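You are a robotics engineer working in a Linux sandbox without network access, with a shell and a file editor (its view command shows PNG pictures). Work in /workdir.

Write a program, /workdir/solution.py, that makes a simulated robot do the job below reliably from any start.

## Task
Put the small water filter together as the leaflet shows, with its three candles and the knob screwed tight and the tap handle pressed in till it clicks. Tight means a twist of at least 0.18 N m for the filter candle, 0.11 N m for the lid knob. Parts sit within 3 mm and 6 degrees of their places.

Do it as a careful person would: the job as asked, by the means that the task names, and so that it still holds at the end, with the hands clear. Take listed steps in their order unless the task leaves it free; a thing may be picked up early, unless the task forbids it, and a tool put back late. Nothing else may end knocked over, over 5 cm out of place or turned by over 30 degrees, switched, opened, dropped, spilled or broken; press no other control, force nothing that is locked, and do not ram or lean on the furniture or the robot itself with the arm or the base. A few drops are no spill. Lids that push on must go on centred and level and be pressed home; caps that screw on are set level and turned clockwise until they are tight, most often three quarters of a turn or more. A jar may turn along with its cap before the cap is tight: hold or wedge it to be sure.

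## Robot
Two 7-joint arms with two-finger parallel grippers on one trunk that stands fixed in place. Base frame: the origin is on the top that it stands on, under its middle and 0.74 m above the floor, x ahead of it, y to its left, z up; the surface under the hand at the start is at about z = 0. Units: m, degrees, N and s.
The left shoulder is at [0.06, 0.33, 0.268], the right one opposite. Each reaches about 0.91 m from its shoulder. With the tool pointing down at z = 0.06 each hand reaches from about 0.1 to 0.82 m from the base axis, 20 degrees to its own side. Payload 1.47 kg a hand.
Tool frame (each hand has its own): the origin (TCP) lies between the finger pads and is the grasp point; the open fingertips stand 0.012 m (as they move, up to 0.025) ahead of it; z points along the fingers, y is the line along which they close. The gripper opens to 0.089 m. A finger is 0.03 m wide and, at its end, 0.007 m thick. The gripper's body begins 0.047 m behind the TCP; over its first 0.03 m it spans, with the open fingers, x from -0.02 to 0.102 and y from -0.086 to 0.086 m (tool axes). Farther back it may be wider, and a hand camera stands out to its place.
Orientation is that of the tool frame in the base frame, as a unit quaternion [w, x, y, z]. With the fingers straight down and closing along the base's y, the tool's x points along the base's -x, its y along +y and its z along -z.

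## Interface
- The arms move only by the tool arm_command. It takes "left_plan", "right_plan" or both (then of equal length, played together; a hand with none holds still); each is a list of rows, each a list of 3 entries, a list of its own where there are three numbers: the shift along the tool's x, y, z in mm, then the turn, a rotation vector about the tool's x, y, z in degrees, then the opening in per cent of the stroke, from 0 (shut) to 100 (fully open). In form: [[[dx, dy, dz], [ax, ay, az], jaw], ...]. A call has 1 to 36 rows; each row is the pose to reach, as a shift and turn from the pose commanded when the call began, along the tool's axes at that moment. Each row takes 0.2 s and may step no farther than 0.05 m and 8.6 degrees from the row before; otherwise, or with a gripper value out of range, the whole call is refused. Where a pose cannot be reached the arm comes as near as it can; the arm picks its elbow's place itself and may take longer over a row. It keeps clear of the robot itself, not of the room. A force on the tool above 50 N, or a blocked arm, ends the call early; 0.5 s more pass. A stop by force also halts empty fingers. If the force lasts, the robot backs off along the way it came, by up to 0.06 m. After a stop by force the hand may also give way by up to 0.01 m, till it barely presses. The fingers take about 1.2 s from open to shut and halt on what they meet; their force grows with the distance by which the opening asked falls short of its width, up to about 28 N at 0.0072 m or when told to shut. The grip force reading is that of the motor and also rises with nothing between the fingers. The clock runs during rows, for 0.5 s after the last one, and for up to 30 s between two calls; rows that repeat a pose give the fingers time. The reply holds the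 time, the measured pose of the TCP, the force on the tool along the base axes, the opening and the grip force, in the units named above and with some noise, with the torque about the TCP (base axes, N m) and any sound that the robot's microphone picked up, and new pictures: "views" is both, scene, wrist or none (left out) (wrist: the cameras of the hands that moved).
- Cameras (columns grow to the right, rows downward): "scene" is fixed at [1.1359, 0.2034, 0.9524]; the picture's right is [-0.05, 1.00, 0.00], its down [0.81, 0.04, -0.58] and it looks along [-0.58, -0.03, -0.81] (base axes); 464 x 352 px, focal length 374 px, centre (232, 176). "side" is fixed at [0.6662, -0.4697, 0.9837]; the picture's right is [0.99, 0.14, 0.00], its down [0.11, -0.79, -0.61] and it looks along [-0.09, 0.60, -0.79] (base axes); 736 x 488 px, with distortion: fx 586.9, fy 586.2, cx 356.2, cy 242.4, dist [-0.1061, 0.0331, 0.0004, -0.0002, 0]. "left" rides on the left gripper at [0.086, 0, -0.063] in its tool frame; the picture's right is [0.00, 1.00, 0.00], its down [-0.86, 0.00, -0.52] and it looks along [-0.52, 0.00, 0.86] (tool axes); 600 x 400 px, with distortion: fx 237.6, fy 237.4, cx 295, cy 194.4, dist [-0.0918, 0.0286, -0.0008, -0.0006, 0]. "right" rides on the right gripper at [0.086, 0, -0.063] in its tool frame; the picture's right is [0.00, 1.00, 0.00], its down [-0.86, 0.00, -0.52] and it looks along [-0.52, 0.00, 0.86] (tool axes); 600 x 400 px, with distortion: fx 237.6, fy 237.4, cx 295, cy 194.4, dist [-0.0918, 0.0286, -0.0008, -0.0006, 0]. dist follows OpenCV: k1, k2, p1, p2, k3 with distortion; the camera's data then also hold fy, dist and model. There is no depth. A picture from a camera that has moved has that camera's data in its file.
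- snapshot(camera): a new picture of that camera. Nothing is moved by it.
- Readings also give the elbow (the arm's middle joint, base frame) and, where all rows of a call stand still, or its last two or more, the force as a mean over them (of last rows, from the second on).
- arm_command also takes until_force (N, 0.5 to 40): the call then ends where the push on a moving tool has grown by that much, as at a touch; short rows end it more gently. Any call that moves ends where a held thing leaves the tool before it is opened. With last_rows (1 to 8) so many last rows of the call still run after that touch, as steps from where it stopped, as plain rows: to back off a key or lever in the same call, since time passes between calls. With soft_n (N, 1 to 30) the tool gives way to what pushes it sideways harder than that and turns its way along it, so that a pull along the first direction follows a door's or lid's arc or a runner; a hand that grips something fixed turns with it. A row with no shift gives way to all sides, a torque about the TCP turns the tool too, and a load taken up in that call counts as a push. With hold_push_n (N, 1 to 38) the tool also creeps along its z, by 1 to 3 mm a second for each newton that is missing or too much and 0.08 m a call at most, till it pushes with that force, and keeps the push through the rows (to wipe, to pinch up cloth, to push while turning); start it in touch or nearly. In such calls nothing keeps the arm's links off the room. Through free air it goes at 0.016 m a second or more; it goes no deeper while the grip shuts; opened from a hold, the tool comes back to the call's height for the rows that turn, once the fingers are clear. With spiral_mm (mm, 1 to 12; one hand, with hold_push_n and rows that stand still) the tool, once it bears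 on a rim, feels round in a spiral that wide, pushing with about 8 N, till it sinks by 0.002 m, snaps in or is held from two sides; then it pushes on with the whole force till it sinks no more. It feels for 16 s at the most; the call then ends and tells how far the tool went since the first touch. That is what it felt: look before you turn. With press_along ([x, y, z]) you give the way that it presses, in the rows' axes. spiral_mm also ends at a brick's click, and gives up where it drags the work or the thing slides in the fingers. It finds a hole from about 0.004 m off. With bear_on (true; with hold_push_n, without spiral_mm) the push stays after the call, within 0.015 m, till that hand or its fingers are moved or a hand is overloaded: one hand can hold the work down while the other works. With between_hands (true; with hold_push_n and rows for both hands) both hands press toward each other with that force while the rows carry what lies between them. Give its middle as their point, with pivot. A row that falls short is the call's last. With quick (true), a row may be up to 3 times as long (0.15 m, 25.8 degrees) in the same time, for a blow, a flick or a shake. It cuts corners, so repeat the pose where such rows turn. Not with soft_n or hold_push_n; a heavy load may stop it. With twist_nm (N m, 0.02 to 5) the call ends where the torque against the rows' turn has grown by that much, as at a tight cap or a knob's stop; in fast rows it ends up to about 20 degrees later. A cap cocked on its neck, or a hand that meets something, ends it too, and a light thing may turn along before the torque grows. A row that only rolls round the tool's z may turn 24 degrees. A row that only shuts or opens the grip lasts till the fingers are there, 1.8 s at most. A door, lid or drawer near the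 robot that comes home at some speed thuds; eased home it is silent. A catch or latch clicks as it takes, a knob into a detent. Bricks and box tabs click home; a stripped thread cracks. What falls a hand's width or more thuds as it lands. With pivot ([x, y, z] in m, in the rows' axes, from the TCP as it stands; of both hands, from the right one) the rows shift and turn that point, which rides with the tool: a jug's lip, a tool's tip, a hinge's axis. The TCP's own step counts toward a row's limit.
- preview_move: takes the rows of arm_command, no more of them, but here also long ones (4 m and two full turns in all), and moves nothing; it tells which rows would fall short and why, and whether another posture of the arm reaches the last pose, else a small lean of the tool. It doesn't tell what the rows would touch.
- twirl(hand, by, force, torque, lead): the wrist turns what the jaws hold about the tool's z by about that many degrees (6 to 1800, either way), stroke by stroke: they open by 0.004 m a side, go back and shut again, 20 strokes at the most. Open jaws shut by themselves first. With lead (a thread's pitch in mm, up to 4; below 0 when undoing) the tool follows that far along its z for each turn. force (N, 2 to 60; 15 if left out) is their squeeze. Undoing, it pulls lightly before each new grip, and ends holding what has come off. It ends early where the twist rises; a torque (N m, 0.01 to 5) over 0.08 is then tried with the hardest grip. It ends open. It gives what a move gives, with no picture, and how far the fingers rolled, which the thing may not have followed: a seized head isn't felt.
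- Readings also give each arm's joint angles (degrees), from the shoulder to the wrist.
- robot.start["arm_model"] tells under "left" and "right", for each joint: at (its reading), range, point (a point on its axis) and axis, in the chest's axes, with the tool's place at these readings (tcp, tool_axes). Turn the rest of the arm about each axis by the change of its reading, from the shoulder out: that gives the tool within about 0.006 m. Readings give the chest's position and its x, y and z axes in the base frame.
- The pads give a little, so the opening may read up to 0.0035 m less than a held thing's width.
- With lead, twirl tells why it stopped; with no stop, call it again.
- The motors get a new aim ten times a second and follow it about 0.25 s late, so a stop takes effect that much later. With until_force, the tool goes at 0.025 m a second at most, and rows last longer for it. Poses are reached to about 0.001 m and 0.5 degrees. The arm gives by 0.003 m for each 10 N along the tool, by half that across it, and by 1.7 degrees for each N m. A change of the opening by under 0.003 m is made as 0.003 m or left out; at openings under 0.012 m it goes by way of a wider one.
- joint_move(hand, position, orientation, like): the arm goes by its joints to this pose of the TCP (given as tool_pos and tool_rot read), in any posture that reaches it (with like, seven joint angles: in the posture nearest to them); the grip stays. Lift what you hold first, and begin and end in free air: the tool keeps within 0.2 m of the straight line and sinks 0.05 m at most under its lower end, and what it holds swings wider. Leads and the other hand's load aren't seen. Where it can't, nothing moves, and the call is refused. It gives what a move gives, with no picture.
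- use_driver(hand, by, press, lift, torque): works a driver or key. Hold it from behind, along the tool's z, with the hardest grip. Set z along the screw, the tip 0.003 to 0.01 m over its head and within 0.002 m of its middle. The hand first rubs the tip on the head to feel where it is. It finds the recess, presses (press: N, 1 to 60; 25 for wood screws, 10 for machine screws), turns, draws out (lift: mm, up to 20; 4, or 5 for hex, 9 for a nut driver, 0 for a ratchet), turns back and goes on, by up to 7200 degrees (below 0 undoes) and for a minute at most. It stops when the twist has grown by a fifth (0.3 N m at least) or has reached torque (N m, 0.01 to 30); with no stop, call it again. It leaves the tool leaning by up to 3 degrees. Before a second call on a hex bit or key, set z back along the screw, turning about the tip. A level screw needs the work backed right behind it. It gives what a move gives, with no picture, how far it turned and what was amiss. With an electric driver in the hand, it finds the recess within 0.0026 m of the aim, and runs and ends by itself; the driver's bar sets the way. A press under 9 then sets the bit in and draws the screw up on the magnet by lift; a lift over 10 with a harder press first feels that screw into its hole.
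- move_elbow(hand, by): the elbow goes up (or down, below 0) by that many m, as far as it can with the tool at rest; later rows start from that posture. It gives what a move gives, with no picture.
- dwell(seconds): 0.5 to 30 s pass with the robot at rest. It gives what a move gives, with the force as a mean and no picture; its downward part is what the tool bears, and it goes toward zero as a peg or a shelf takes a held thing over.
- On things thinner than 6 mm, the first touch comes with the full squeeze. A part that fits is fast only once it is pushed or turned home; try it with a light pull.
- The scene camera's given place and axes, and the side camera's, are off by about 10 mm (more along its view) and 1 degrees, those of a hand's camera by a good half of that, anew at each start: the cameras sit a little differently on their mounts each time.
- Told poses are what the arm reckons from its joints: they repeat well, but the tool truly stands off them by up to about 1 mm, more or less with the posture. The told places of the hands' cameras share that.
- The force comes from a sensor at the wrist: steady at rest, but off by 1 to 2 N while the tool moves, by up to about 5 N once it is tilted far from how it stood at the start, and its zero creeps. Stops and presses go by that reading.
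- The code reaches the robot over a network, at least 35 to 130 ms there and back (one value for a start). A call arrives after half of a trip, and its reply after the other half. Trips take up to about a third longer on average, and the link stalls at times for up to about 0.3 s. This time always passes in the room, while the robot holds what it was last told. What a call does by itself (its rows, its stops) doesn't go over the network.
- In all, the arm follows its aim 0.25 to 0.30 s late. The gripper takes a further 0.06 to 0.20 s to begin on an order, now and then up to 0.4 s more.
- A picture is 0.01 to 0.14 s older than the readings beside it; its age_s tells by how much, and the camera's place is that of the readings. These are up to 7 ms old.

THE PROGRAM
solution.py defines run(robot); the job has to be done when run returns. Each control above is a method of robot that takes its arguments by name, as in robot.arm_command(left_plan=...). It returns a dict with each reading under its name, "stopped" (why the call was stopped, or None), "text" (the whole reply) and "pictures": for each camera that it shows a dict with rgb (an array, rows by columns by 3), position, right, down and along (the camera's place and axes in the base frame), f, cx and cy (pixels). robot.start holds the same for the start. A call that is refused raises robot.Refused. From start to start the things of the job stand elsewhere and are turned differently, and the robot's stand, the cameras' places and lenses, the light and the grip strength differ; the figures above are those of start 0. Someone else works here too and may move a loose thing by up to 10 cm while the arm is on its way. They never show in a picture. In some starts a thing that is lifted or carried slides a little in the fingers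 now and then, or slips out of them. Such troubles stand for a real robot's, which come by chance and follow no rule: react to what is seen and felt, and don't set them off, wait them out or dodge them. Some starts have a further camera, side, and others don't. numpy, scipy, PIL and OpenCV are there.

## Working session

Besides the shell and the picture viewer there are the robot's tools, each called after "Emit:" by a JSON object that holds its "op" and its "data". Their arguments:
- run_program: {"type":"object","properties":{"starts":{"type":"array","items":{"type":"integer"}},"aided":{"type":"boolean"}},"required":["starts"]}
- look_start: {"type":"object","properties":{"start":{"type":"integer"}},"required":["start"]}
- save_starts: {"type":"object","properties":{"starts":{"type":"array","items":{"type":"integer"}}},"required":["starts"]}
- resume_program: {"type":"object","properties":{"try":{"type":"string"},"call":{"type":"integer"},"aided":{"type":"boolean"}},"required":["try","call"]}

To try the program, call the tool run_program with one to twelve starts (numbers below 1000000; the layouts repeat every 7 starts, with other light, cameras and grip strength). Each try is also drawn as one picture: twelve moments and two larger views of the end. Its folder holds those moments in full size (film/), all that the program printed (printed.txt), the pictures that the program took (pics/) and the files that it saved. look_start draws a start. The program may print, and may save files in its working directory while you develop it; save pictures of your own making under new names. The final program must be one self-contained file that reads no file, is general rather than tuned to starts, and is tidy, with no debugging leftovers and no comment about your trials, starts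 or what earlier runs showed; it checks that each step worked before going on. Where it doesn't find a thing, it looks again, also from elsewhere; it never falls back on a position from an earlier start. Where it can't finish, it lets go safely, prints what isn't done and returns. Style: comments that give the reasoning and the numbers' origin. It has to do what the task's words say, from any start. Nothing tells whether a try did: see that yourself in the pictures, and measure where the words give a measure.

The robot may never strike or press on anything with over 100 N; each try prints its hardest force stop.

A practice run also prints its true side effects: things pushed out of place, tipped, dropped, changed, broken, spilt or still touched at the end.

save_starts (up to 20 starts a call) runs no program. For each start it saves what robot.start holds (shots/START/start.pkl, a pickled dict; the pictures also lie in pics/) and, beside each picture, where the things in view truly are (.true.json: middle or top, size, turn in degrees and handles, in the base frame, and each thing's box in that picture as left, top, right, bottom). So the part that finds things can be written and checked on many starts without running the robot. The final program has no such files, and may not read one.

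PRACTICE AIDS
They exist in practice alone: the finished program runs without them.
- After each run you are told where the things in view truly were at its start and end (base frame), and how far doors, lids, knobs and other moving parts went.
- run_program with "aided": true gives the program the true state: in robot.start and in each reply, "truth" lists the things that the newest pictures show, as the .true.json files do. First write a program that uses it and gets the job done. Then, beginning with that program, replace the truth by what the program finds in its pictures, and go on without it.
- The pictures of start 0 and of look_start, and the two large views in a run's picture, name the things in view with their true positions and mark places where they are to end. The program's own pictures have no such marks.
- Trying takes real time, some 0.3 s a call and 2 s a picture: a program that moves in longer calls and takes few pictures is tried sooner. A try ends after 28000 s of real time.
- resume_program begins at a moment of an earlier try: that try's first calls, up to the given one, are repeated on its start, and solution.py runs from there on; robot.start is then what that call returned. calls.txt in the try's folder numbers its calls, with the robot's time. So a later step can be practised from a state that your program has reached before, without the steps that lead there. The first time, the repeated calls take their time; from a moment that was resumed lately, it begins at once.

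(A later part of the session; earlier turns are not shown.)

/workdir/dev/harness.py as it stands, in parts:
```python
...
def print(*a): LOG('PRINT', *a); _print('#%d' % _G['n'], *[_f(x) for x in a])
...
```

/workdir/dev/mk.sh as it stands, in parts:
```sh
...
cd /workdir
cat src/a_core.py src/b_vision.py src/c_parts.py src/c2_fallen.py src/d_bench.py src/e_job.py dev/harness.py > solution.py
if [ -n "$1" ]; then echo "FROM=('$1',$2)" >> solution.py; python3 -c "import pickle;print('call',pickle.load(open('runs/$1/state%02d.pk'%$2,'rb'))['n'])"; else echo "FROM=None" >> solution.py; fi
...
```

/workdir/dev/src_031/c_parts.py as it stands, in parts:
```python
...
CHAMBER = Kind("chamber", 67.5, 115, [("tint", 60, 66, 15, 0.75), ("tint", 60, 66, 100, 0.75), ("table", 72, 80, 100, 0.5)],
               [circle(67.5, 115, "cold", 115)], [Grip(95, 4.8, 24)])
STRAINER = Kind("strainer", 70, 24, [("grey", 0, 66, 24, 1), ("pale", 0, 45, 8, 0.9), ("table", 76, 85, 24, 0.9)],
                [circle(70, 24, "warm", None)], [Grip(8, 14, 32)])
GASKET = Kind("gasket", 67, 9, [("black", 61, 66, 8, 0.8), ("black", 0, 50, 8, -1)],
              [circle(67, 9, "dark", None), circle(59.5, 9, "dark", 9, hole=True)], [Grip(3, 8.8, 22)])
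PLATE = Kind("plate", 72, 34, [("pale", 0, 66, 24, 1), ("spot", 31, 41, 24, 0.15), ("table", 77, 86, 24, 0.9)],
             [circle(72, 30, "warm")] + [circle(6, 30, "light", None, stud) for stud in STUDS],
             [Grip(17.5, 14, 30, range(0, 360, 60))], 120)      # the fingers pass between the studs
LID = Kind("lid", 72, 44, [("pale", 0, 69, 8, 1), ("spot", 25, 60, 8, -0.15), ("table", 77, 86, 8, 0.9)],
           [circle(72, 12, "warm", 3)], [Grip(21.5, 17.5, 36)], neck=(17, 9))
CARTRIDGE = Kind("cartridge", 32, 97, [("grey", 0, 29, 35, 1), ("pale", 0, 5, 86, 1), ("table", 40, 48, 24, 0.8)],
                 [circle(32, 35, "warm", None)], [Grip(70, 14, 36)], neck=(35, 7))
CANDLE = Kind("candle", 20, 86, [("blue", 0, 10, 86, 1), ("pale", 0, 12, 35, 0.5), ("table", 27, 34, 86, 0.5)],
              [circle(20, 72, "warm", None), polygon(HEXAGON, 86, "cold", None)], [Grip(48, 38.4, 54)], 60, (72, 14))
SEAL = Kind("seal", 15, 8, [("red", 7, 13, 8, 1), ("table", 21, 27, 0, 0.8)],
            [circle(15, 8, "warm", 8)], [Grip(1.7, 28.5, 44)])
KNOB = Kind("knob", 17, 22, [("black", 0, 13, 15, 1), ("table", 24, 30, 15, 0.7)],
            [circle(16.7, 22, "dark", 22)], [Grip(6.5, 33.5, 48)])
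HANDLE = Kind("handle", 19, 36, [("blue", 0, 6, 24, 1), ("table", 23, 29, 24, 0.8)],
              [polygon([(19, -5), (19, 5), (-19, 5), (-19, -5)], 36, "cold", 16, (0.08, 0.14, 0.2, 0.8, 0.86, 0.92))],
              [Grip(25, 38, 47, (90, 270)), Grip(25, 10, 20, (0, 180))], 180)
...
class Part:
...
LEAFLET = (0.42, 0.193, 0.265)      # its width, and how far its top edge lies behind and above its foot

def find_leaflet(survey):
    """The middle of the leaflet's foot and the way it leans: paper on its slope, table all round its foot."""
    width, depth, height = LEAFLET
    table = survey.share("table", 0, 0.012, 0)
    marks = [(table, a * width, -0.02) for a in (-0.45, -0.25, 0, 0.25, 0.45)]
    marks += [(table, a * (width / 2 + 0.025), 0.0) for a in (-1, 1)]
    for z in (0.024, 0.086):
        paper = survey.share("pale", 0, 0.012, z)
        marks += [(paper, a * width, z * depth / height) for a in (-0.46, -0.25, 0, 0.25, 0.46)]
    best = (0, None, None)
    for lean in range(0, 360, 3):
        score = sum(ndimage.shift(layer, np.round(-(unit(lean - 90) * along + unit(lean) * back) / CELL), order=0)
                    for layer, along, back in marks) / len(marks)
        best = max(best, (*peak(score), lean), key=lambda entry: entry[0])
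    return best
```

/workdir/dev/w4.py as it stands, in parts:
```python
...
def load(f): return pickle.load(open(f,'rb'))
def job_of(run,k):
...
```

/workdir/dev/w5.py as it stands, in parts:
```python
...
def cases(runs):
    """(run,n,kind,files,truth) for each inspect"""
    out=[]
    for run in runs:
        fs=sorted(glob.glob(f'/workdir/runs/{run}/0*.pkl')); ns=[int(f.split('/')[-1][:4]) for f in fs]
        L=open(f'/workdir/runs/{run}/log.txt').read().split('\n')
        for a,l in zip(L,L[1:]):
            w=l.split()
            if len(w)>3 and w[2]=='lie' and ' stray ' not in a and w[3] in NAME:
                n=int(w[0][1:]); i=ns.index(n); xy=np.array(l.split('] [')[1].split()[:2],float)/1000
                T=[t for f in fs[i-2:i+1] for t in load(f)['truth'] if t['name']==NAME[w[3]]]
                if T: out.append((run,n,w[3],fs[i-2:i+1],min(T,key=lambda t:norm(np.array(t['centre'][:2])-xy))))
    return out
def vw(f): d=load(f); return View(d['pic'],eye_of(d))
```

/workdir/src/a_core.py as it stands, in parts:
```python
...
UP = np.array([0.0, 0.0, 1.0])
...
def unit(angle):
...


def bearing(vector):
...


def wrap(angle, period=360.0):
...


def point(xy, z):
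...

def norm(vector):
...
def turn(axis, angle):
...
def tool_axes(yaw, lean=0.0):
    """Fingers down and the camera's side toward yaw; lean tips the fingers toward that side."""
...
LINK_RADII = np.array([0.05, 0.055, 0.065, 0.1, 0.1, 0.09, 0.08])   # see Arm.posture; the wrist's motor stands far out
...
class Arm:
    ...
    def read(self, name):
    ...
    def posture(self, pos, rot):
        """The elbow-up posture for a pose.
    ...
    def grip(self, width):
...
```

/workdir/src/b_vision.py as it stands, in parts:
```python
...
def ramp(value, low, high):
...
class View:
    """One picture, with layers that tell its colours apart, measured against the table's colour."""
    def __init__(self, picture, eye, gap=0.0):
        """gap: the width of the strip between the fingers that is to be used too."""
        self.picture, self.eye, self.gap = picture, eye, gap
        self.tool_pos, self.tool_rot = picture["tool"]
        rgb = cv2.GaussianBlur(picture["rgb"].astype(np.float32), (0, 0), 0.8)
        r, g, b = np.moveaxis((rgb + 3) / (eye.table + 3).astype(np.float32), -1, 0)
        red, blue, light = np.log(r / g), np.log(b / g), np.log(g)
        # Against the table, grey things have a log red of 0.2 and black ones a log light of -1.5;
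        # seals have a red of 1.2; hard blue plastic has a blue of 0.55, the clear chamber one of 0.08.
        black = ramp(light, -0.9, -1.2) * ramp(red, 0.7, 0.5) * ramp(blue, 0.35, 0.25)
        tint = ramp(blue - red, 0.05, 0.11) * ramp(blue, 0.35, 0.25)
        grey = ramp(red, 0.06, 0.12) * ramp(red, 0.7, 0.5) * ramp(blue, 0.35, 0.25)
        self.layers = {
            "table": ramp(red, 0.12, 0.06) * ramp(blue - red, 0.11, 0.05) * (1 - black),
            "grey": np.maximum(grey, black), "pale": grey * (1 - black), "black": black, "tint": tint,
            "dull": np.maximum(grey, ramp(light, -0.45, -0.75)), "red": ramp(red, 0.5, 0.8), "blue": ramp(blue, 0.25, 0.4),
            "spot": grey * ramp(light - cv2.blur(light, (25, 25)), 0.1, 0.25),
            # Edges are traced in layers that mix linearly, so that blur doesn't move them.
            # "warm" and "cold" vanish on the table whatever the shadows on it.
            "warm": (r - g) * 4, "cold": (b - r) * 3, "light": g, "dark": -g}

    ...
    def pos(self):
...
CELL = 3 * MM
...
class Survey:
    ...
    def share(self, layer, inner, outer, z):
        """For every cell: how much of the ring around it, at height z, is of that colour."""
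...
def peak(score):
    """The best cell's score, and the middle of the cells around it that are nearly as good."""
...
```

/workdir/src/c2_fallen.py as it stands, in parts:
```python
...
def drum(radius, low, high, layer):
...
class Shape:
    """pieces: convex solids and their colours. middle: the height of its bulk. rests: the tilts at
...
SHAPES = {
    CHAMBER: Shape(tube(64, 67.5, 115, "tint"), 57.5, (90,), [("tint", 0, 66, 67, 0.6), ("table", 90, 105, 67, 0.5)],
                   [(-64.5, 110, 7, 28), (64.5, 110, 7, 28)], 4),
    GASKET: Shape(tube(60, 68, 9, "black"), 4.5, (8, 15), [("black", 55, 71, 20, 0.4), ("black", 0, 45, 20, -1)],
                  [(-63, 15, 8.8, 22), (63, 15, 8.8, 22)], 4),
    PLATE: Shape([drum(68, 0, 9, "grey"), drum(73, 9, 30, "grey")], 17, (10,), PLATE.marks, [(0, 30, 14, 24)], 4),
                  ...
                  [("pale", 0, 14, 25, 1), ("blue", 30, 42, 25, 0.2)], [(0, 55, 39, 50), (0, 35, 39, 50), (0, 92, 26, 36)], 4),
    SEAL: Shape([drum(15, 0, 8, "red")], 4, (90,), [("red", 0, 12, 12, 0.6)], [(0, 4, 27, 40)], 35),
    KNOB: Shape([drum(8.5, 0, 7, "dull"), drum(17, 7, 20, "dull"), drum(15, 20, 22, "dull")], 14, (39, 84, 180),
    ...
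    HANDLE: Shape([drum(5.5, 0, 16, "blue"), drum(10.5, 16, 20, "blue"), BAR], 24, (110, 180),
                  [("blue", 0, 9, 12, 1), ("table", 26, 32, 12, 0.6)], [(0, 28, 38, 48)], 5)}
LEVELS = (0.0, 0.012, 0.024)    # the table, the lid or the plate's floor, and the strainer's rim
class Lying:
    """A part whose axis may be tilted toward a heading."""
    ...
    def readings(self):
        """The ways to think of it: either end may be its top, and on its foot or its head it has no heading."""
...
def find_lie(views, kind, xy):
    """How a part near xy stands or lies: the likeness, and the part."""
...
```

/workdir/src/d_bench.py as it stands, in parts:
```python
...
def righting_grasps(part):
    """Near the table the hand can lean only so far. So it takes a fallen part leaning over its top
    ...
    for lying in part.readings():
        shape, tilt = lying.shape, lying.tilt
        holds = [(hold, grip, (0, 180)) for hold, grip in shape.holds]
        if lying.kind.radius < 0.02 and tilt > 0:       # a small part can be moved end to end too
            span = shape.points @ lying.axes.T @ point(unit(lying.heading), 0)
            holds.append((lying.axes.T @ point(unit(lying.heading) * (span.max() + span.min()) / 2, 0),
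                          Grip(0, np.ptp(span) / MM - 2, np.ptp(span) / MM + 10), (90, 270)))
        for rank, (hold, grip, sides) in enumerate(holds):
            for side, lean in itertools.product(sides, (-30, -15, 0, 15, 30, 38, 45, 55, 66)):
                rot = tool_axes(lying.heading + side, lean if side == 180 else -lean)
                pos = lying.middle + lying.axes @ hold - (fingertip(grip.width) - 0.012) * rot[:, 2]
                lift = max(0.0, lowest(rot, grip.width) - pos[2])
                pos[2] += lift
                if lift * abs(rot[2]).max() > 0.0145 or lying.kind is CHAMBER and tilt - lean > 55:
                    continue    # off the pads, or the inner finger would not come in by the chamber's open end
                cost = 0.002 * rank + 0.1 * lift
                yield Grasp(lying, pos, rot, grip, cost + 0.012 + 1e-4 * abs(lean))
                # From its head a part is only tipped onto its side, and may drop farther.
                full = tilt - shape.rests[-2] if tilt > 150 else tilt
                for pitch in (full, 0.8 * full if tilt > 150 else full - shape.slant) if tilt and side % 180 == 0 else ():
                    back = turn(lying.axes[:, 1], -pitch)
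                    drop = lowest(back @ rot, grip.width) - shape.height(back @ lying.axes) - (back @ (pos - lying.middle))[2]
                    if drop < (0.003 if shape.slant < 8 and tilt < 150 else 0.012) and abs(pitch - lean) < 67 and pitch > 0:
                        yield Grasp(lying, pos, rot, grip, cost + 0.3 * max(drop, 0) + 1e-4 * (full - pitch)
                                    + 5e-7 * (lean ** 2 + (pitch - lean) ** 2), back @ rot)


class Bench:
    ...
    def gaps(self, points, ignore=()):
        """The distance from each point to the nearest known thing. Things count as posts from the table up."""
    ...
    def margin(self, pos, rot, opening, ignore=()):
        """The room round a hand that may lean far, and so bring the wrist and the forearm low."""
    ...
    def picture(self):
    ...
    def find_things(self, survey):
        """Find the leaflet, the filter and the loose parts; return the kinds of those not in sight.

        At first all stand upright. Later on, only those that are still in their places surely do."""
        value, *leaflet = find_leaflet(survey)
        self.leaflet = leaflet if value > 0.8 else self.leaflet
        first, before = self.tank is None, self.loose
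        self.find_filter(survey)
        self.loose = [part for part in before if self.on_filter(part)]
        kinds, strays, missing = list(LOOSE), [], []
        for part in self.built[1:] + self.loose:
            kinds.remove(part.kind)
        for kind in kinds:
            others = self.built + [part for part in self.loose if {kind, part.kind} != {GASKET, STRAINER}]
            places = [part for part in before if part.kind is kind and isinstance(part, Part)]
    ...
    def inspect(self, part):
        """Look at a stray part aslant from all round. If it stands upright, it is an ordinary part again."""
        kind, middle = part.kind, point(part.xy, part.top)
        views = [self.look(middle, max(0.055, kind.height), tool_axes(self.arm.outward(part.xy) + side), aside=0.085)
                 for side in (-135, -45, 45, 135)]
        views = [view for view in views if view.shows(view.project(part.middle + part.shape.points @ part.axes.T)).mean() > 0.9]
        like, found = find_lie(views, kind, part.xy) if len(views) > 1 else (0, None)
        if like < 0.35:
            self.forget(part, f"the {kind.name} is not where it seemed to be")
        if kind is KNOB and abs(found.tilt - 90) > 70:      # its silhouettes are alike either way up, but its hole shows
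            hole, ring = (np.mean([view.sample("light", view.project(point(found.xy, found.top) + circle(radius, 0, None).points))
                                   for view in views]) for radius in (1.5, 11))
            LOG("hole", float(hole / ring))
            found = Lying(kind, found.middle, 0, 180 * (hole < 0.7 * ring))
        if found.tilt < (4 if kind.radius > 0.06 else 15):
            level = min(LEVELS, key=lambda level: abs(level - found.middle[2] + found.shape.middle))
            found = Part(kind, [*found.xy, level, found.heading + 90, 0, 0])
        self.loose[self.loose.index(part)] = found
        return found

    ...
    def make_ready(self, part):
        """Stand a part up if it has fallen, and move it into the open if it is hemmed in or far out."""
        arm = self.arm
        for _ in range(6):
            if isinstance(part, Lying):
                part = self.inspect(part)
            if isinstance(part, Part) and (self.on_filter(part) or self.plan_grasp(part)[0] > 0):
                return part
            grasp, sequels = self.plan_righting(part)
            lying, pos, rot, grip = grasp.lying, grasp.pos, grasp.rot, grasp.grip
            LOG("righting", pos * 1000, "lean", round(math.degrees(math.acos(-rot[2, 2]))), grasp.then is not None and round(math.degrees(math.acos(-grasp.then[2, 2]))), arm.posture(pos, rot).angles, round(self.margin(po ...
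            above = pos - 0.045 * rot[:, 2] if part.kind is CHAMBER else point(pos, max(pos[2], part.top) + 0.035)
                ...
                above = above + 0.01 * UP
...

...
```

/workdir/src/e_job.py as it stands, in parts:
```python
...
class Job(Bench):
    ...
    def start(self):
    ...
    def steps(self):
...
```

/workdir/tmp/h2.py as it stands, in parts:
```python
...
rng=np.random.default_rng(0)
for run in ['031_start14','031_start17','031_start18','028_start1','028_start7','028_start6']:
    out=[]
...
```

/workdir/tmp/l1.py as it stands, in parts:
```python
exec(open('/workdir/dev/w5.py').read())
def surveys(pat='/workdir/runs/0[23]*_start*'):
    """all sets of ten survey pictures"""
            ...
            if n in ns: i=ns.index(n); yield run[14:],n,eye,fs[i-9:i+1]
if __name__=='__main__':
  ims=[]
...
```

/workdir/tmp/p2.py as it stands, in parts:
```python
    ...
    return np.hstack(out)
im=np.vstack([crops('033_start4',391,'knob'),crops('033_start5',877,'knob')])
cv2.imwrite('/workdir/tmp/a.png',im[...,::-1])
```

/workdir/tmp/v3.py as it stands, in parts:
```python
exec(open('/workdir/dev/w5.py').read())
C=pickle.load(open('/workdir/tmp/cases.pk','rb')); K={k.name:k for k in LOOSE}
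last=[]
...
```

View /workdir/tmp/a.png

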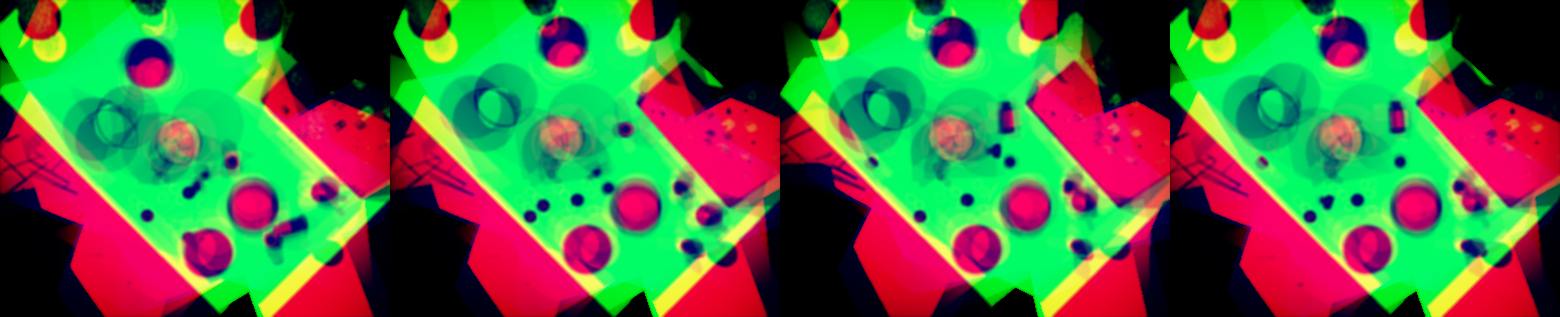

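```bash
cd /workdir; python3 - <<'E'
s=open('src/c_parts.py').read()
old=s[s.index('def find_leaflet'):]
new='''def find_leaflet(survey):
    """The middle of the leaflet's foot and the way it leans: paper on its slope, table before and beside it.

    The floor is as pale as the paper: only the table beside the leaflet tells it from the table's edge."""
    width, depth, height = LEAFLET
    table = survey.share("table", 0, 0.012, 0)
    marks = [(table, a * width, -0.02) for a in (-0.45, -0.25, 0, 0.25, 0.45)]
    marks += [(table, a * (width / 2 + 0.025), back) for a in (-1, 1) for back in (0, 0.025, 0.05)]
    for z in (0.024, 0.086):
        paper = survey.share("pale", 0, 0.012, z)
        marks += [(paper, a * width, z * depth / height) for a in (-0.46, -0.25, 0, 0.25, 0.46)]
    best = (0, None, None)
    for lean in range(0, 360, 3):
        score = sum(ndimage.shift(layer, np.round(-(unit(lean - 90) * along + unit(lean) * back) / CELL), order=0)
                    for layer, along, back in marks) / len(marks)
        best = max(best, (*peak(score), lean), key=lambda entry: entry[0])
    return best
'''
open('src/c_parts.py','w').write(s.replace(old,new))
E
cat > tmp/l2.py <<'E'
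exec(open('/workdir/tmp/l1.py').read().split("if __name__")[0])
from multiprocessing import Pool
def one(a):
    run,n,eye,fs=a; S=Survey([View(load(f)['pic'],eye) for f in fs]); v,xy,l=find_leaflet(S)
    T=[t for f in fs for t in load(f)['truth'] or [] if 'leaflet' in t['name']][0]; foot=np.array(T['centre'][:2])-.0965*unit(T['yaw']+90)
    return f"{run[:3]}/{run[9:]}#{n} {v:.2f} {(xy-foot)@unit(l-90)*1000:.0f} {(xy-foot)@unit(l)*1000:.0f} {l-T['yaw']-90:.0f}"
print(' | '.join(Pool(2).map(one,list(surveys()))))
E
time python3 tmp/l2.py
```

```text
multiprocessing.pool.RemoteTraceback: 
"""
Traceback (most recent call last):
  File "/workdir/tmp/l2.py", line 5, in one
    T=[t for f in fs for t in load(f)['truth'] or [] if 'leaflet' in t['name']][0]; foot=np.array(T['centre'][:2])-.0965*unit(T['yaw']+90)
      ~~~~~~~~~~~~~~~~~~~~~~~~~~~~~~~~~~~~~~~~~~~~~~~~~~~~~~~~~~~~~~~~~~~~~~~~~^^^
IndexError: list index out of range
"""

The above exception was the direct cause of the following exception:

Traceback (most recent call last):
  File "/workdir/tmp/l2.py", line 7, in <module>
    print(' | '.join(Pool(2).map(one,list(surveys()))))
                     ~~~~~~~~~~~^^^^^^^^^^^^^^^^^^^^^
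IndexError: list index out of range

real	1m55.011s
user	3m30.422s
sys	0m9.580s
```

```bash
cd /workdir; cat > tmp/l2.py <<'E'
exec(open('/workdir/tmp/l1.py').read().split("if __name__")[0])
from multiprocessing import Pool
def one(a):
    run,n,eye,fs=a; S=Survey([View(load(f)['pic'],eye) for f in fs]); v,xy,l=find_leaflet(S)
    T=[t for f in sorted(glob.glob(f'/workdir/runs/{run}/00*.pkl'))[:12] for t in load(f)['truth'] or [] if 'leaflet' in t['name']]
    if not T: return f"{run[:3]}/{run[9:]}#{n} {v:.2f} {xy*1000} {l}"
    T=T[0]; foot=np.array(T['centre'][:2])-.0965*unit(T['yaw']+90)
    return f"{run[:3]}/{run[9:]}#{n} {v:.2f} {(xy-foot)@unit(l-90)*1000:.0f} {(xy-foot)@unit(l)*1000:.0f} {l-T['yaw']-90:.0f}"
print(' | '.join(Pool(2).map(one,list(surveys()))))
E
time python3 tmp/l2.py
```

```text
031/14#33 0.92 -1 -6 -1 | 031/14#312 0.91 -3 -3 -1 | 031/16#33 0.94 -5 -6 -3 | 031/16#122 0.93 3 -6 0 | 031/16#194 0.92 -7 -7 -3 | 031/16#264 0.95 -5 -6 -3 | 031/16#338 0.93 -5 -6 -3 | 031/16#412 0.93 5 -8 0 | 031/17#33 0.92 3 -5 1 | 031/17#426 0.93 -2 -4 -2 | 031/18#33 0.91 -4 -6 -1 | 032/1#33 0.94 -3 -7 -1 | 032/1#186 0.89 -1 -4 -1 | 032/1#276 0.89 -3 -7 -1 | 032/1#328 0.92 10 6 2 | 032/1#646 0.91 6 10 2 | 032/1#883 0.91 12 8 2 | 032/3#33 0.92 4 -7 1 | 032/3#194 0.91 -8 -6 -2 | 032/3#321 0.92 1 -7 -2 | 032/3#466 0.94 -6 -12 -2 | 032/3#553 0.92 -6 -12 -2 | 032/3#601 0.91 -4 -11 -2 | 032/3#701 0.90 0 -7 1 | 032/3#752 0.89 2 -5 1 | 032/3#832 0.88 -0 9 1 | 032/3#950 0.89 -9 9 -2 | 032/4#33 0.91 -4 -7 -1 | 032/4#190 0.89 -11 -1 -4 | 032/4#245 0.87 -4 -11 -1 | 032/4#296 0.89 -2 -9 -1 | 032/4#498 0.91 -0 -7 -1 | 032/4#562 0.90 12 -3 2 | 032/5#33 0.91 -2 -4 0 | 032/5#192 0.90 -2 -4 0 | 032/5#283 0.88 -0 3 0 | 032/5#368 0.91 13 15 3 | 032/5#508 0.94 -0 11 0 | 032/5#575 0.92 9 7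 3 | 032/5#789 0.95 -0 11 0 | 032/5#856 0.93 -0 7 0 | 033/1#33 0.94 -3 -7 -1 | 033/1#187 0.93 -1 -5 -1 | 033/1#448 0.93 -3 -7 -1 | 033/1#799 0.95 -3 -7 -1 | 033/1#959 0.93 -3 -6 -1 | 033/3#33 0.92 0 -6 1 | 033/3#185 0.93 -4 -6 -2 | 033/3#245 0.92 -1 -4 -2 | 033/3#408 0.93 0 -6 1 | 033/4#33 0.91 -4 -7 -1 | 033/4#185 0.91 -4 -6 -1 | 033/4#307 0.89 -2 -9 -1 | 033/5#33 0.91 -1 -4 0 | 033/5#190 0.93 -2 -4 0 | 033/5#456 0.91 -2 -4 0
real	2m22.017s
user	4m26.226s
sys	0m11.684s
```

```bash
cd /workdir; python3 - <<'E'
s=open('src/d_bench.py').read()
s=s.replace('''        value, *leaflet = find_leaflet(survey)
        self.leaflet = leaflet if value > 0.8 else self.leaflet
''','''        if self.leaflet is None:
            value, *leaflet = find_leaflet(survey)
            self.leaflet = leaflet if value > 0.8 else None
''')
open('src/d_bench.py','w').write(s)
E
cat > tmp/v4.py <<'E'
exec(open('/workdir/dev/w5.py').read())
from multiprocessing import Pool
C=[c for c in pickle.load(open('/workdir/tmp/cases.pk','rb')) if c[2]=='knob']
for run,n,k,fs,t in cases(['033_start%d'%i for i in (1,3,4,5)]):
    if k=='knob':
        a=sorted(glob.glob(f'/workdir/runs/{run}/0*.pkl')); i=a.index(fs[-1]); C.append((run,n,k,a[i-3:i+1],t))
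seen=set(); D=[]
for c in C:
    key=(c[0],round(c[4]['tilt'],-1),tuple(np.round(c[4]['centre'][:2],2)))
    if key not in seen: seen.add(key); D.append(c)
last=[]
def LOG(*a): last[:]=a
def one(a):
    (run,n,k,fs,t),mode=a; V=[vw(f) for f in fs]
    for v in V:
        L=v.layers; light=np.log(L['light']); plain=(1-L['red'])*(1-L['blue'])
        rgb = cv2.GaussianBlur(v.picture["rgb"].astype(np.float32), (0, 0), 0.8); r,g,b=np.moveaxis((rgb + 3) / (v.eye.table + 3).astype(np.float32), -1, 0); red=np.log(r/g)
        L['dull']={0:L['dull']*plain,1:L['grey'],2:np.maximum(L['grey'],ramp(light,-.7,-1)*plain),3:ramp(red*4-light,.9,1.3)*plain}[mode]
    v,p=find_lie(V,KNOB,np.array(t['centre'][:2])+.002)
    ok=lambda tl: abs(abs(wrap(tl))-t['tilt'])<20 or abs(abs(wrap(tl))-90)>70 and abs(t['tilt']-90)>70
    good=[s for tl,s in last[2] if ok(tl)]; bad=[s for tl,s in last[2] if not ok(tl)]
    return f"{t['tilt']}:{v:.2f}/{max(good+[0])-max(bad):+.2f}"
P=Pool(2)
for mode in range(4): print(mode,' '.join(P.map(one,[(c,mode) for c in D])))
E
time python3 tmp/v4.py
```

```text
0 84:0.70/+0.00 0:0.94/+0.05 0:0.95/+0.05 0:0.95/+0.04 84:0.93/+0.14 84:0.92/+0.07 0:0.95/+0.05 84:0.93/+0.08 84:0.93/+0.09 0:0.60/+0.01 84:0.59/-0.01 0:0.95/+0.02 0:0.93/+0.03 84:0.56/-0.03 0:0.56/+0.01 84:0.75/-0.06 0:0.76/+0.03
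1 84:0.69/+0.05 0:0.89/+0.00 0:0.89/-0.01 0:0.88/-0.01 84:0.86/+0.18 84:0.88/+0.11 0:0.86/-0.01 84:0.81/+0.09 84:0.81/+0.13 0:0.90/+0.03 84:0.60/+0.03 0:0.85/-0.01 0:0.89/-0.01 84:0.64/+0.01 0:0.89/+0.05 84:0.85/+0.05 0:0.94/+0.05
2 84:0.73/+0.04 0:0.94/+0.03 0:0.94/+0.02 0:0.93/+0.02 84:0.93/+0.19 84:0.92/+0.11 0:0.92/+0.01 84:0.91/+0.11 84:0.88/+0.12 0:0.83/+0.04 84:0.62/+0.01 0:0.90/+0.00 0:0.94/+0.02 84:0.62/-0.03 0:0.79/+0.04 84:0.83/+0.02 0:0.90/+0.05
3 84:0.72/+0.05 0:0.92/+0.01 0:0.91/+0.00 0:0.91/-0.01 84:0.90/+0.19 84:0.89/+0.11 0:0.90/-0.01 84:0.87/+0.11 84:0.86/+0.11 0:0.89/+0.04 84:0.68/+0.05 0:0.89/+0.00 0:0.92/+0.00 84:0.63/+0.00 0:0.87/+0.05 84:0.87/+0.08 0:0.93/+0.05
real	1m55.482s
user	3m34.641s
sys	0m2.183s
```

```bash
cd /workdir; python3 - <<'E'
s=open('src/b_vision.py').read()
s=s.replace('''        grey = ramp(red, 0.06, 0.12) * ramp(red, 0.7, 0.5) * ramp(blue, 0.35, 0.25)
''','''        grey = ramp(red, 0.06, 0.12) * plain
''').replace('''        black = ramp(light, -0.9, -1.2) * ramp(red, 0.7, 0.5) * ramp(blue, 0.35, 0.25)
''','''        plain = ramp(red, 0.7, 0.5) * ramp(blue, 0.35, 0.25)
        black = ramp(light, -0.9, -1.2) * plain
''').replace('"dull": np.maximum(grey, ramp(light, -0.45, -0.75))','"dull": np.maximum(grey, ramp(light, -0.7, -1.0) * plain)')
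open('src/b_vision.py','w').write(s)
s=open('src/c2_fallen.py').read()
s=s.replace('SEAL: Shape([drum(15, 0, 8, "red")], 4, (90,),','SEAL: Shape([drum(15, 0, 8, "red")], 4, (42, 90),')
s=s.replace('[(0, 28, 38, 48)], 5)}','[(0, 29, 38, 48), (0, 36, 38, 48)], 3)}')
open('src/c2_fallen.py','w').write(s)
s=open('src/d_bench.py').read()
s=s.replace('''        if found.tilt < (4 if kind.radius > 0.06 else 15):
''','''        rest = min(found.shape.rests, key=lambda rest: abs(rest - found.tilt))
        if abs(found.tilt - rest) < 7 and kind.radius < 0.06:     # a small part's tilt is known better than it is seen
            axes = turn([0, 1, 0], rest)
            found = Lying(kind, point(found.xy, max(found.shape.height(axes), found.middle[2] - 0.004)), found.heading, rest)
        if found.tilt < (4 if kind.radius > 0.06 else 15):
''')
s=s.replace("(-30, -15, 0, 15, 30, 38, 45, 55, 66)","(-30, -15, 0, 15, 30, 38, 45, 52, 59, 66)")
open('src/d_bench.py','w').write(s)
E
cat > tmp/h1.py <<'E'
exec(open('/workdir/dev/w5.py').read())
L=lambda r: round(math.degrees(math.acos(-r[2,2])))*(1 if r[2,0]>0 else -1)
for k in (HANDLE,CANDLE,KNOB,SEAL,CARTRIDGE):
  for tilt in SHAPES[k].rests:
    p=Lying(k,(.5,.2,SHAPES[k].height(turn([0,1,0],tilt))),0,tilt)
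    G=sorted([g for g in righting_grasps(p) if g.then is not None],key=lambda g:g.cost)
    print(k.name,tilt,len(G),[(L(g.rot),L(g.then),round(g.pos[2]*1000),round(g.cost*1000,1)) for g in G[:10]])
E
python3 tmp/h1.py
```

```text
handle 110 1 [(66, -41, 26, np.float64(4.7))]
handle 180 42 [(45, -11, 30, np.float64(4.1)), (45, -11, 30, np.float64(4.1)), (52, -4, 29, np.float64(4.2)), (52, -4, 29, np.float64(4.2)), (-38, 18, 30, np.float64(4.4)), (38, -18, 30, np.float64(4.4)), (-38, 18, 30, np.float64(4.4)), (38, -18, 30, np.float64(4.4)), (66, -4, 26, np.float64(4.6)), (66, -4, 26, np.float64(4.6))]
candle 90 50 [(45, -45, 30, np.float64(2.1)), (-38, 52, 30, np.float64(2.2)), (38, -52, 30, np.float64(2.2)), (52, -38, 29, np.float64(2.2)), (-30, 60, 30, np.float64(2.3)), (59, -31, 27, np.float64(2.3)), (-38, 48, 30, np.float64(2.4)), (38, -48, 30, np.float64(2.4)), (45, -41, 30, np.float64(2.4)), (-30, 56, 30, np.float64(2.4))]
knob 39 29 [(-30, 9, 31, np.float64(0.8)), (30, -9, 31, np.float64(0.8)), (-38, 1, 31, np.float64(1.1)), (38, -1, 31, np.float64(1.1)), (45, 6, 30, np.float64(1.4)), (-15, 14, 30, np.float64(1.4)), (15, -14, 30, np.float64(1.4)), (-15, 24, 30, np.float64(1.6)), (15, -24, 30, np.float64(1.6)), (-30, -1, 31, np.float64(1.7))]
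knob 84 16 [(59, -15, 27, np.float64(3.3)), (52, -22, 29, np.float64(3.4)), (66, -18, 26, np.float64(3.5)), (66, -8, 26, np.float64(3.5)), (59, -25, 27, np.float64(3.6)), (45, -29, 30, np.float64(3.6)), (52, -32, 29, np.float64(3.7)), (-38, 36, 31, np.float64(3.7)), (38, -36, 31, np.float64(3.7)), (45, -39, 30, np.float64(3.7))]
knob 180 216 [(-38, 39, 31, np.float64(4.8)), (38, -39, 31, np.float64(4.8)), (-38, 39, 31, np.float64(4.8)), (38, -39, 31, np.float64(4.8)), (-38, 39, 31, np.float64(4.8)), (38, -39, 31, np.float64(4.8)), (-38, 39, 31, np.float64(4.8)), (38, -39, 31, np.float64(4.8)), (-38, 39, 31, np.float64(4.8)), (38, -39, 31, np.float64(4.8))]
seal 42 26 [(-45, -3, 41, np.float64(2.9)), (-38, 4, 31, np.float64(3.1)), (38, -4, 31, np.float64(3.1)), (45, 3, 30, np.float64(3.2)), (-30, 12, 31, np.float64(3.5)), (30, -12, 31, np.float64(3.5)), (-15, -8, 30, np.float64(4.1)), (15, 8, 30, np.float64(4.1)), (52, 10, 29, np.float64(4.1)), (0, 7, 27, np.float64(4.5))]
seal 90 24 [(52, -3, 29, np.float64(5.5)), (52, -3, 29, np.float64(5.5)), (45, -10, 30, np.float64(5.5)), (45, -10, 30, np.float64(5.5)), (-38, 17, 31, np.float64(5.7)), (38, -17, 31, np.float64(5.7)), (-38, 17, 31, np.float64(5.7)), (38, -17, 31, np.float64(5.7)), (59, 4, 28, np.float64(5.8)), (59, 4, 28, np.float64(5.8))]
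cartridge 90 22 [(-45, 45, 41, 2.0), (45, -45, 41, 2.0), (-38, 52, 42, 2.1), (38, -52, 42, 2.1), (52, -38, 40, 2.1), (59, -31, 39, 2.2), (-30, 60, 43, 2.2), (30, -60, 43, 2.2), (66, -24, 37, 2.5), (-38, 42, 42, 2.6)]
cartridge 112 10 [(59, -53, 28, np.float64(3.8)), (52, -60, 29, np.float64(3.8)), (66, -46, 26, np.float64(3.8)), (52, -50, 29, np.float64(4.2)), (45, -57, 30, np.float64(4.3)), (59, -43, 28, np.float64(4.3)), (-38, 64, 31, np.float64(4.3)), (38, -64, 31, np.float64(4.3)), (66, -36, 26, np.float64(4.4)), (-45, 57, 41, np.float64(5.3))]
```

```bash
cd /workdir; sed -i 's/abs(pitch - lean) < 67 and pitch > 0/abs(pitch - lean) < 70 and pitch > 0/' src/d_bench.py; cat > dev/w6.py <<'E'
# offline: righting plans played on a perfect robot, in the job's context
exec(open('/workdir/dev/w5.py').read())
from multiprocessing import Pool
log=[]
def LOG(*a): log.append(a)
def SNAP(*a): pass
ORDER=[HANDLE,CARTRIDGE,PLATE,SEAL,CANDLE,GASKET,CHAMBER,STRAINER,LID,KNOB]
L=lambda r: round(math.degrees(math.acos(-r[2,2])))*(1 if r[2,0]>0 else -1)
def sim(a):
    run,name,tilt,seed=a; job=job_of(run,1); rng=np.random.default_rng(seed); kind=[k for k in ORDER if k.name==name][0]; arm=job.arm
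    if job.leaflet[1]>200: job.leaflet=[np.array([.462,.424]),132]
    job.loose=[p for p in job.loose if ORDER.index(p.kind)>=ORDER.index(kind)]
    same=sorted([p for p in job.loose if p.kind is kind],key=lambda p:norm(p.xy-job.tank.xy)); k=rng.integers(len(same))
    for p in same[:k+1]: job.loose.remove(p)
    for _ in range(200):
        p=Lying(kind,point(same[k].xy+rng.uniform(.01,.07)*unit(rng.uniform(0,360)),SHAPES[kind].height(turn([0,1,0],tilt))),rng.uniform(0,360),tilt)
        if job.gaps(p.middle+p.shape.points@p.axes.T).min()>0: break
    job.loose.append(p); steps=[]
    def put(pos,rot=None,jaw=None,**k):
        rot=arm.rot if rot is None else rot; x,y,z,w=Rotation.from_matrix(rot).as_quat()
        arm.readings.update(left_tool_pos=np.array(pos),left_tool_rot=[w,x,y,z]); arm.goal=(np.array(pos),rot)
    def close_on(part,pos,grip,play):
        put(pos); job.loose.remove(part); job.held,job.grip=part,grip
        steps.append(f"{L(arm.rot)}({job.margin(pos,arm.rot,grip.opening)*1000:.0f})")
    def let_go(*a):
        ax=arm.rot@job.held_axes; t=math.degrees(math.acos(np.clip(ax[2,2],-1,1))); kind=job.held.kind; job.held=None
        mid=arm.pos+arm.rot@job.held_foot+ax[:,2]*SHAPES[kind].middle
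        steps.append(f">{L(arm.rot)}({job.margin(arm.pos+.005*UP,arm.rot,job.grip.opening)*1000:.0f})")
        if t<SHAPES[kind].slant+1: job.next=Part(kind,[*mid[:2],0,bearing(ax[:,1]),0,0])
        else:
            t=min(SHAPES[kind].rests,key=lambda r:abs(r-t)); job.next=Lying(kind,point(mid,SHAPES[kind].height(turn([0,1,0],t))),bearing(ax[:,2]) if t<170 else bearing(ax[:,1])-90,t)
    def inspect(part):
        found=getattr(job,'next',None) or part; job.loose[job.loose.index(part)]=found; job.next=None; return found
    job.go=arm.move=put; arm.settle=job.rise=lambda:None; job.close_on=close_on; job.let_go=let_go; job.inspect=inspect
    try: job.make_ready(p); r='ok'
    except Trouble as e: r='FAIL '+str(e)[-22:]
    return f"{run[9:]} {r} "+' '.join(steps)
RUNS=['031_start14','033_start1','031_start16','033_start3','033_start4','033_start5']
if __name__=='__main__':
    P=Pool(2)
    for spec in sys.argv[2:]:
        name,tilt=spec.split(':'); print(spec,' | '.join(P.map(sim,[(r,name,int(tilt),s+100*i) for i,r in enumerate(RUNS) for s in range(int(sys.argv[1]))])))
E
time python3 dev/w6.py 2 handle:110 handle:180
```

```text
multiprocessing.pool.RemoteTraceback: 
"""
Traceback (most recent call last):
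  File "/workdir/dev/w6.py", line 35, in sim
    try: job.make_ready(p); r='ok'
         ~~~~~~~~~~~~~~^^^
  File "<string>", line 1365, in make_ready
  File "<string>", line 1287, in set_down
  File "/workdir/dev/w6.py", line 28, in let_go
    steps.append(f">{L(arm.rot)}({job.margin(arm.pos+.005*UP,arm.rot,job.grip.opening)*1000:.0f})")
                     ~^^^^^^^^^
  File "/workdir/dev/w6.py", line 8, in <lambda>
    L=lambda r: round(math.degrees(math.acos(-r[2,2])))*(1 if r[2,0]>0 else -1)
                                   ~~~~~~~~~^^^^^^^^^
ValueError: math domain error
"""

The above exception was the direct cause of the following exception:

Traceback (most recent call last):
  File "/workdir/dev/w6.py", line 42, in <module>
    name,tilt=spec.split(':'); print(spec,' | '.join(P.map(sim,[(r,name,int(tilt),s+100*i) for i,r in enumerate(RUNS) for s in range(int(sys.argv[1]))])))
                                                     ~~~~~^^^^^^^^^^^^^^^^^^^^^^^^^^^^^^^^^^^^^^^^^^^^^^^^^^^^^^^^^^^^^^^^^^^^^^^^^^^^^^^^^^^^^^^^^^^^^^
ValueError: math domain error

real	0m5.165s
user	0m8.416s
sys	0m0.669s
```

```bash
cd /workdir; sed -i 's/math.acos(-r\[2,2\])/math.acos(min(1,-r[2,2]))/' dev/w6.py; sed -i 's/math.acos(-rot\[2, 2\])/math.acos(min(1, -rot[2, 2]))/; s/math.acos(-grasp.then\[2, 2\])/math.acos(min(1, -grasp.then[2, 2]))/' src/d_bench.py; time python3 dev/w6.py 2 handle:110 handle:180
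```

```text
handle:110 14 FAIL s no room on the table 0(14) >0(37) -38(18) | 14 FAIL s no room on the table 0(8) >0(37) -38(8) | 1 FAIL s no room on the table -15(10) >-15(25) -38(33) | 1 FAIL s no room on the table -38(9) | 16 ok -30(-9) >-30(11) -38(33) >69(10) | 16 ok -15(-2) >-15(24) -38(17) >69(10) | 3 ok -15(15) >-15(18) -38(4) >69(4) | 3 FAIL s no room on the table 0(17) >0(24) -38(10) | 4 FAIL s no room on the table -38(8) | 4 ok 30(2) >30(35) -38(17) >69(10) | 5 FAIL s no room on the table 0(9) >0(37) -38(34) | 5 FAIL s no room on the table 0(14) >0(37) -38(22)
handle:180 14 FAIL s no room on the table -15(19) >41(24) -38(10) | 14 FAIL s no room on the table 0(8) >0(38) 45(21) >-11(35) 0(37) >0(37) -38(17) | 1 FAIL s no room on the table -15(13) >41(25) 0(37) >0(37) -38(33) | 1 FAIL s no room on the table -30(16) >26(31) 0(13) >0(37) -38(36) | 16 ok -30(-13) >26(27) -38(8) >69(3) | 16 ok -30(-8) >26(32) 0(22) >0(37) -38(28) >69(14) | 3 ok -15(15) >-15(27) 45(13) >-11(31) 0(25) >0(27) -38(10) >69(4) | 3 FAIL s no room on the table 0(17) >0(20) 45(13) >-11(31) 0(28) >0(23) -38(9) | 4 FAIL s no room on the table -38(-1) >18(35) 0(16) >0(26) -38(37) | 4 ok 0(2) >0(48) -38(28) >18(35) 0(33) >0(18) -38(37) >69(10) | 5 FAIL s no room on the table 45(9) >-11(45) 0(37) >0(37) -38(34) | 5 FAIL s no room on the table -30(10) >26(28) 0(30) >0(33) -38(22)
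real	0m16.842s
user	0m28.401s
sys	0m2.068s
```

```bash
cd /workdir; cat > tmp/h2.py <<'E'
exec(open('/workdir/dev/w5.py').read())
job=job_of('033_start1',1); arm=job.arm; M=load('/workdir/shots/0/start.pkl')['arm_model']['left']; print(M['range'])
for lean in (66,69):
 for r in (.35,.45,.55):
  xy=arm.shoulder+r*unit(-30); out=[]
  for rel in range(60,181,15):
    rot=tool_axes(-30+rel,lean); P=arm.posture(point(xy,.028),rot); a=P.angles
    out.append(f"{rel}:tw{a[4]:.0f} p{a[5]:.0f} r{a[6]:.0f} s{P.spare*1000:.0f} h{(P.links[:,2]-LINK_RADII).min()*1000:.0f}")
  print(lean,r,' | '.join(out))
E
python3 tmp/h2.py
```

```text
[[-175.0, 175.0], [-116.0, 118.0], [-175.0, 175.0], [-3.0, 181.0], [-175.0, 175.0], [-95.0, 178.0], [-175.0, 175.0]]
66 0.35 60:tw-82 p67 r169 s351 h31 | 75:tw-66 p71 r164 s307 h31 | 90:tw-54 p77 r163 s261 h31 | 105:tw-43 p83 r162 s217 h31 | 120:tw-34 p90 r163 s178 h31 | 135:tw-25 p96 r165 s146 h31 | 150:tw-17 p102 r169 s121 h31 | 165:tw-9 p105 r173 s106 h31 | 180:tw-0 p106 r-180 s100 h31
66 0.45 60:tw-87 p66 r162 s274 h31 | 75:tw-71 p72 r157 s229 h31 | 90:tw-57 p80 r153 s182 h31 | 105:tw-46 p89 r153 s135 h31 | 120:tw-37 p99 r155 s91 h31 | 135:tw-28 p109 r158 s54 h31 | 150:tw-20 p119 r163 s26 h31 | 165:tw-11 p128 r170 s7 h31 | 180:tw-0 p134 r180 s1 h31
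66 0.55 60:tw-87 p64 r150 s196 h31 | 75:tw-72 p73 r147 s149 h31 | 90:tw-59 p84 r144 s99 h31 | 105:tw-49 p97 r141 s50 h31 | 120:tw-43 p115 r138 s4 h31 | 135:tw-35 p126 r145 s-38 h31 | 150:tw-24 p132 r156 s-71 h31 | 165:tw-13 p136 r167 s-91 h31 | 180:tw0 p137 r-180 s-98 h31
69 0.35 60:tw-81 p70 r171 s345 h25 | 75:tw-66 p74 r166 s300 h25 | 90:tw-54 p79 r163 s254 h25 | 105:tw-43 p86 r162 s210 h25 | 120:tw-34 p93 r162 s171 h25 | 135:tw-25 p99 r166 s136 h25 | 150:tw-17 p105 r170 s111 h25 | 165:tw-9 p109 r174 s96 h25 | 180:tw-0 p110 r180 s91 h25
69 0.45 60:tw-86 p69 r161 s274 h25 | 75:tw-71 p75 r159 s223 h25 | 90:tw-57 p83 r154 s176 h25 | 105:tw-47 p92 r153 s128 h25 | 120:tw-38 p102 r154 s83 h25 | 135:tw-29 p113 r156 s46 h25 | 150:tw-21 p124 r161 s17 h25 | 165:tw-13 p137 r167 s-2 h25 | 180:tw0 p138 r-180 s-9 h25
69 0.55 60:tw-89 p67 r153 s193 h25 | 75:tw-73 p76 r148 s146 h25 | 90:tw-60 p87 r145 s93 h25 | 105:tw-50 p100 r141 s44 h25 | 120:tw-46 p121 r134 s-3 h25 | 135:tw-37 p128 r143 s-46 h25 | 150:tw-26 p134 r154 s-80 h25 | 165:tw-13 p138 r167 s-101 h25 | 180:tw-0 p139 r180 s-108 h25
```

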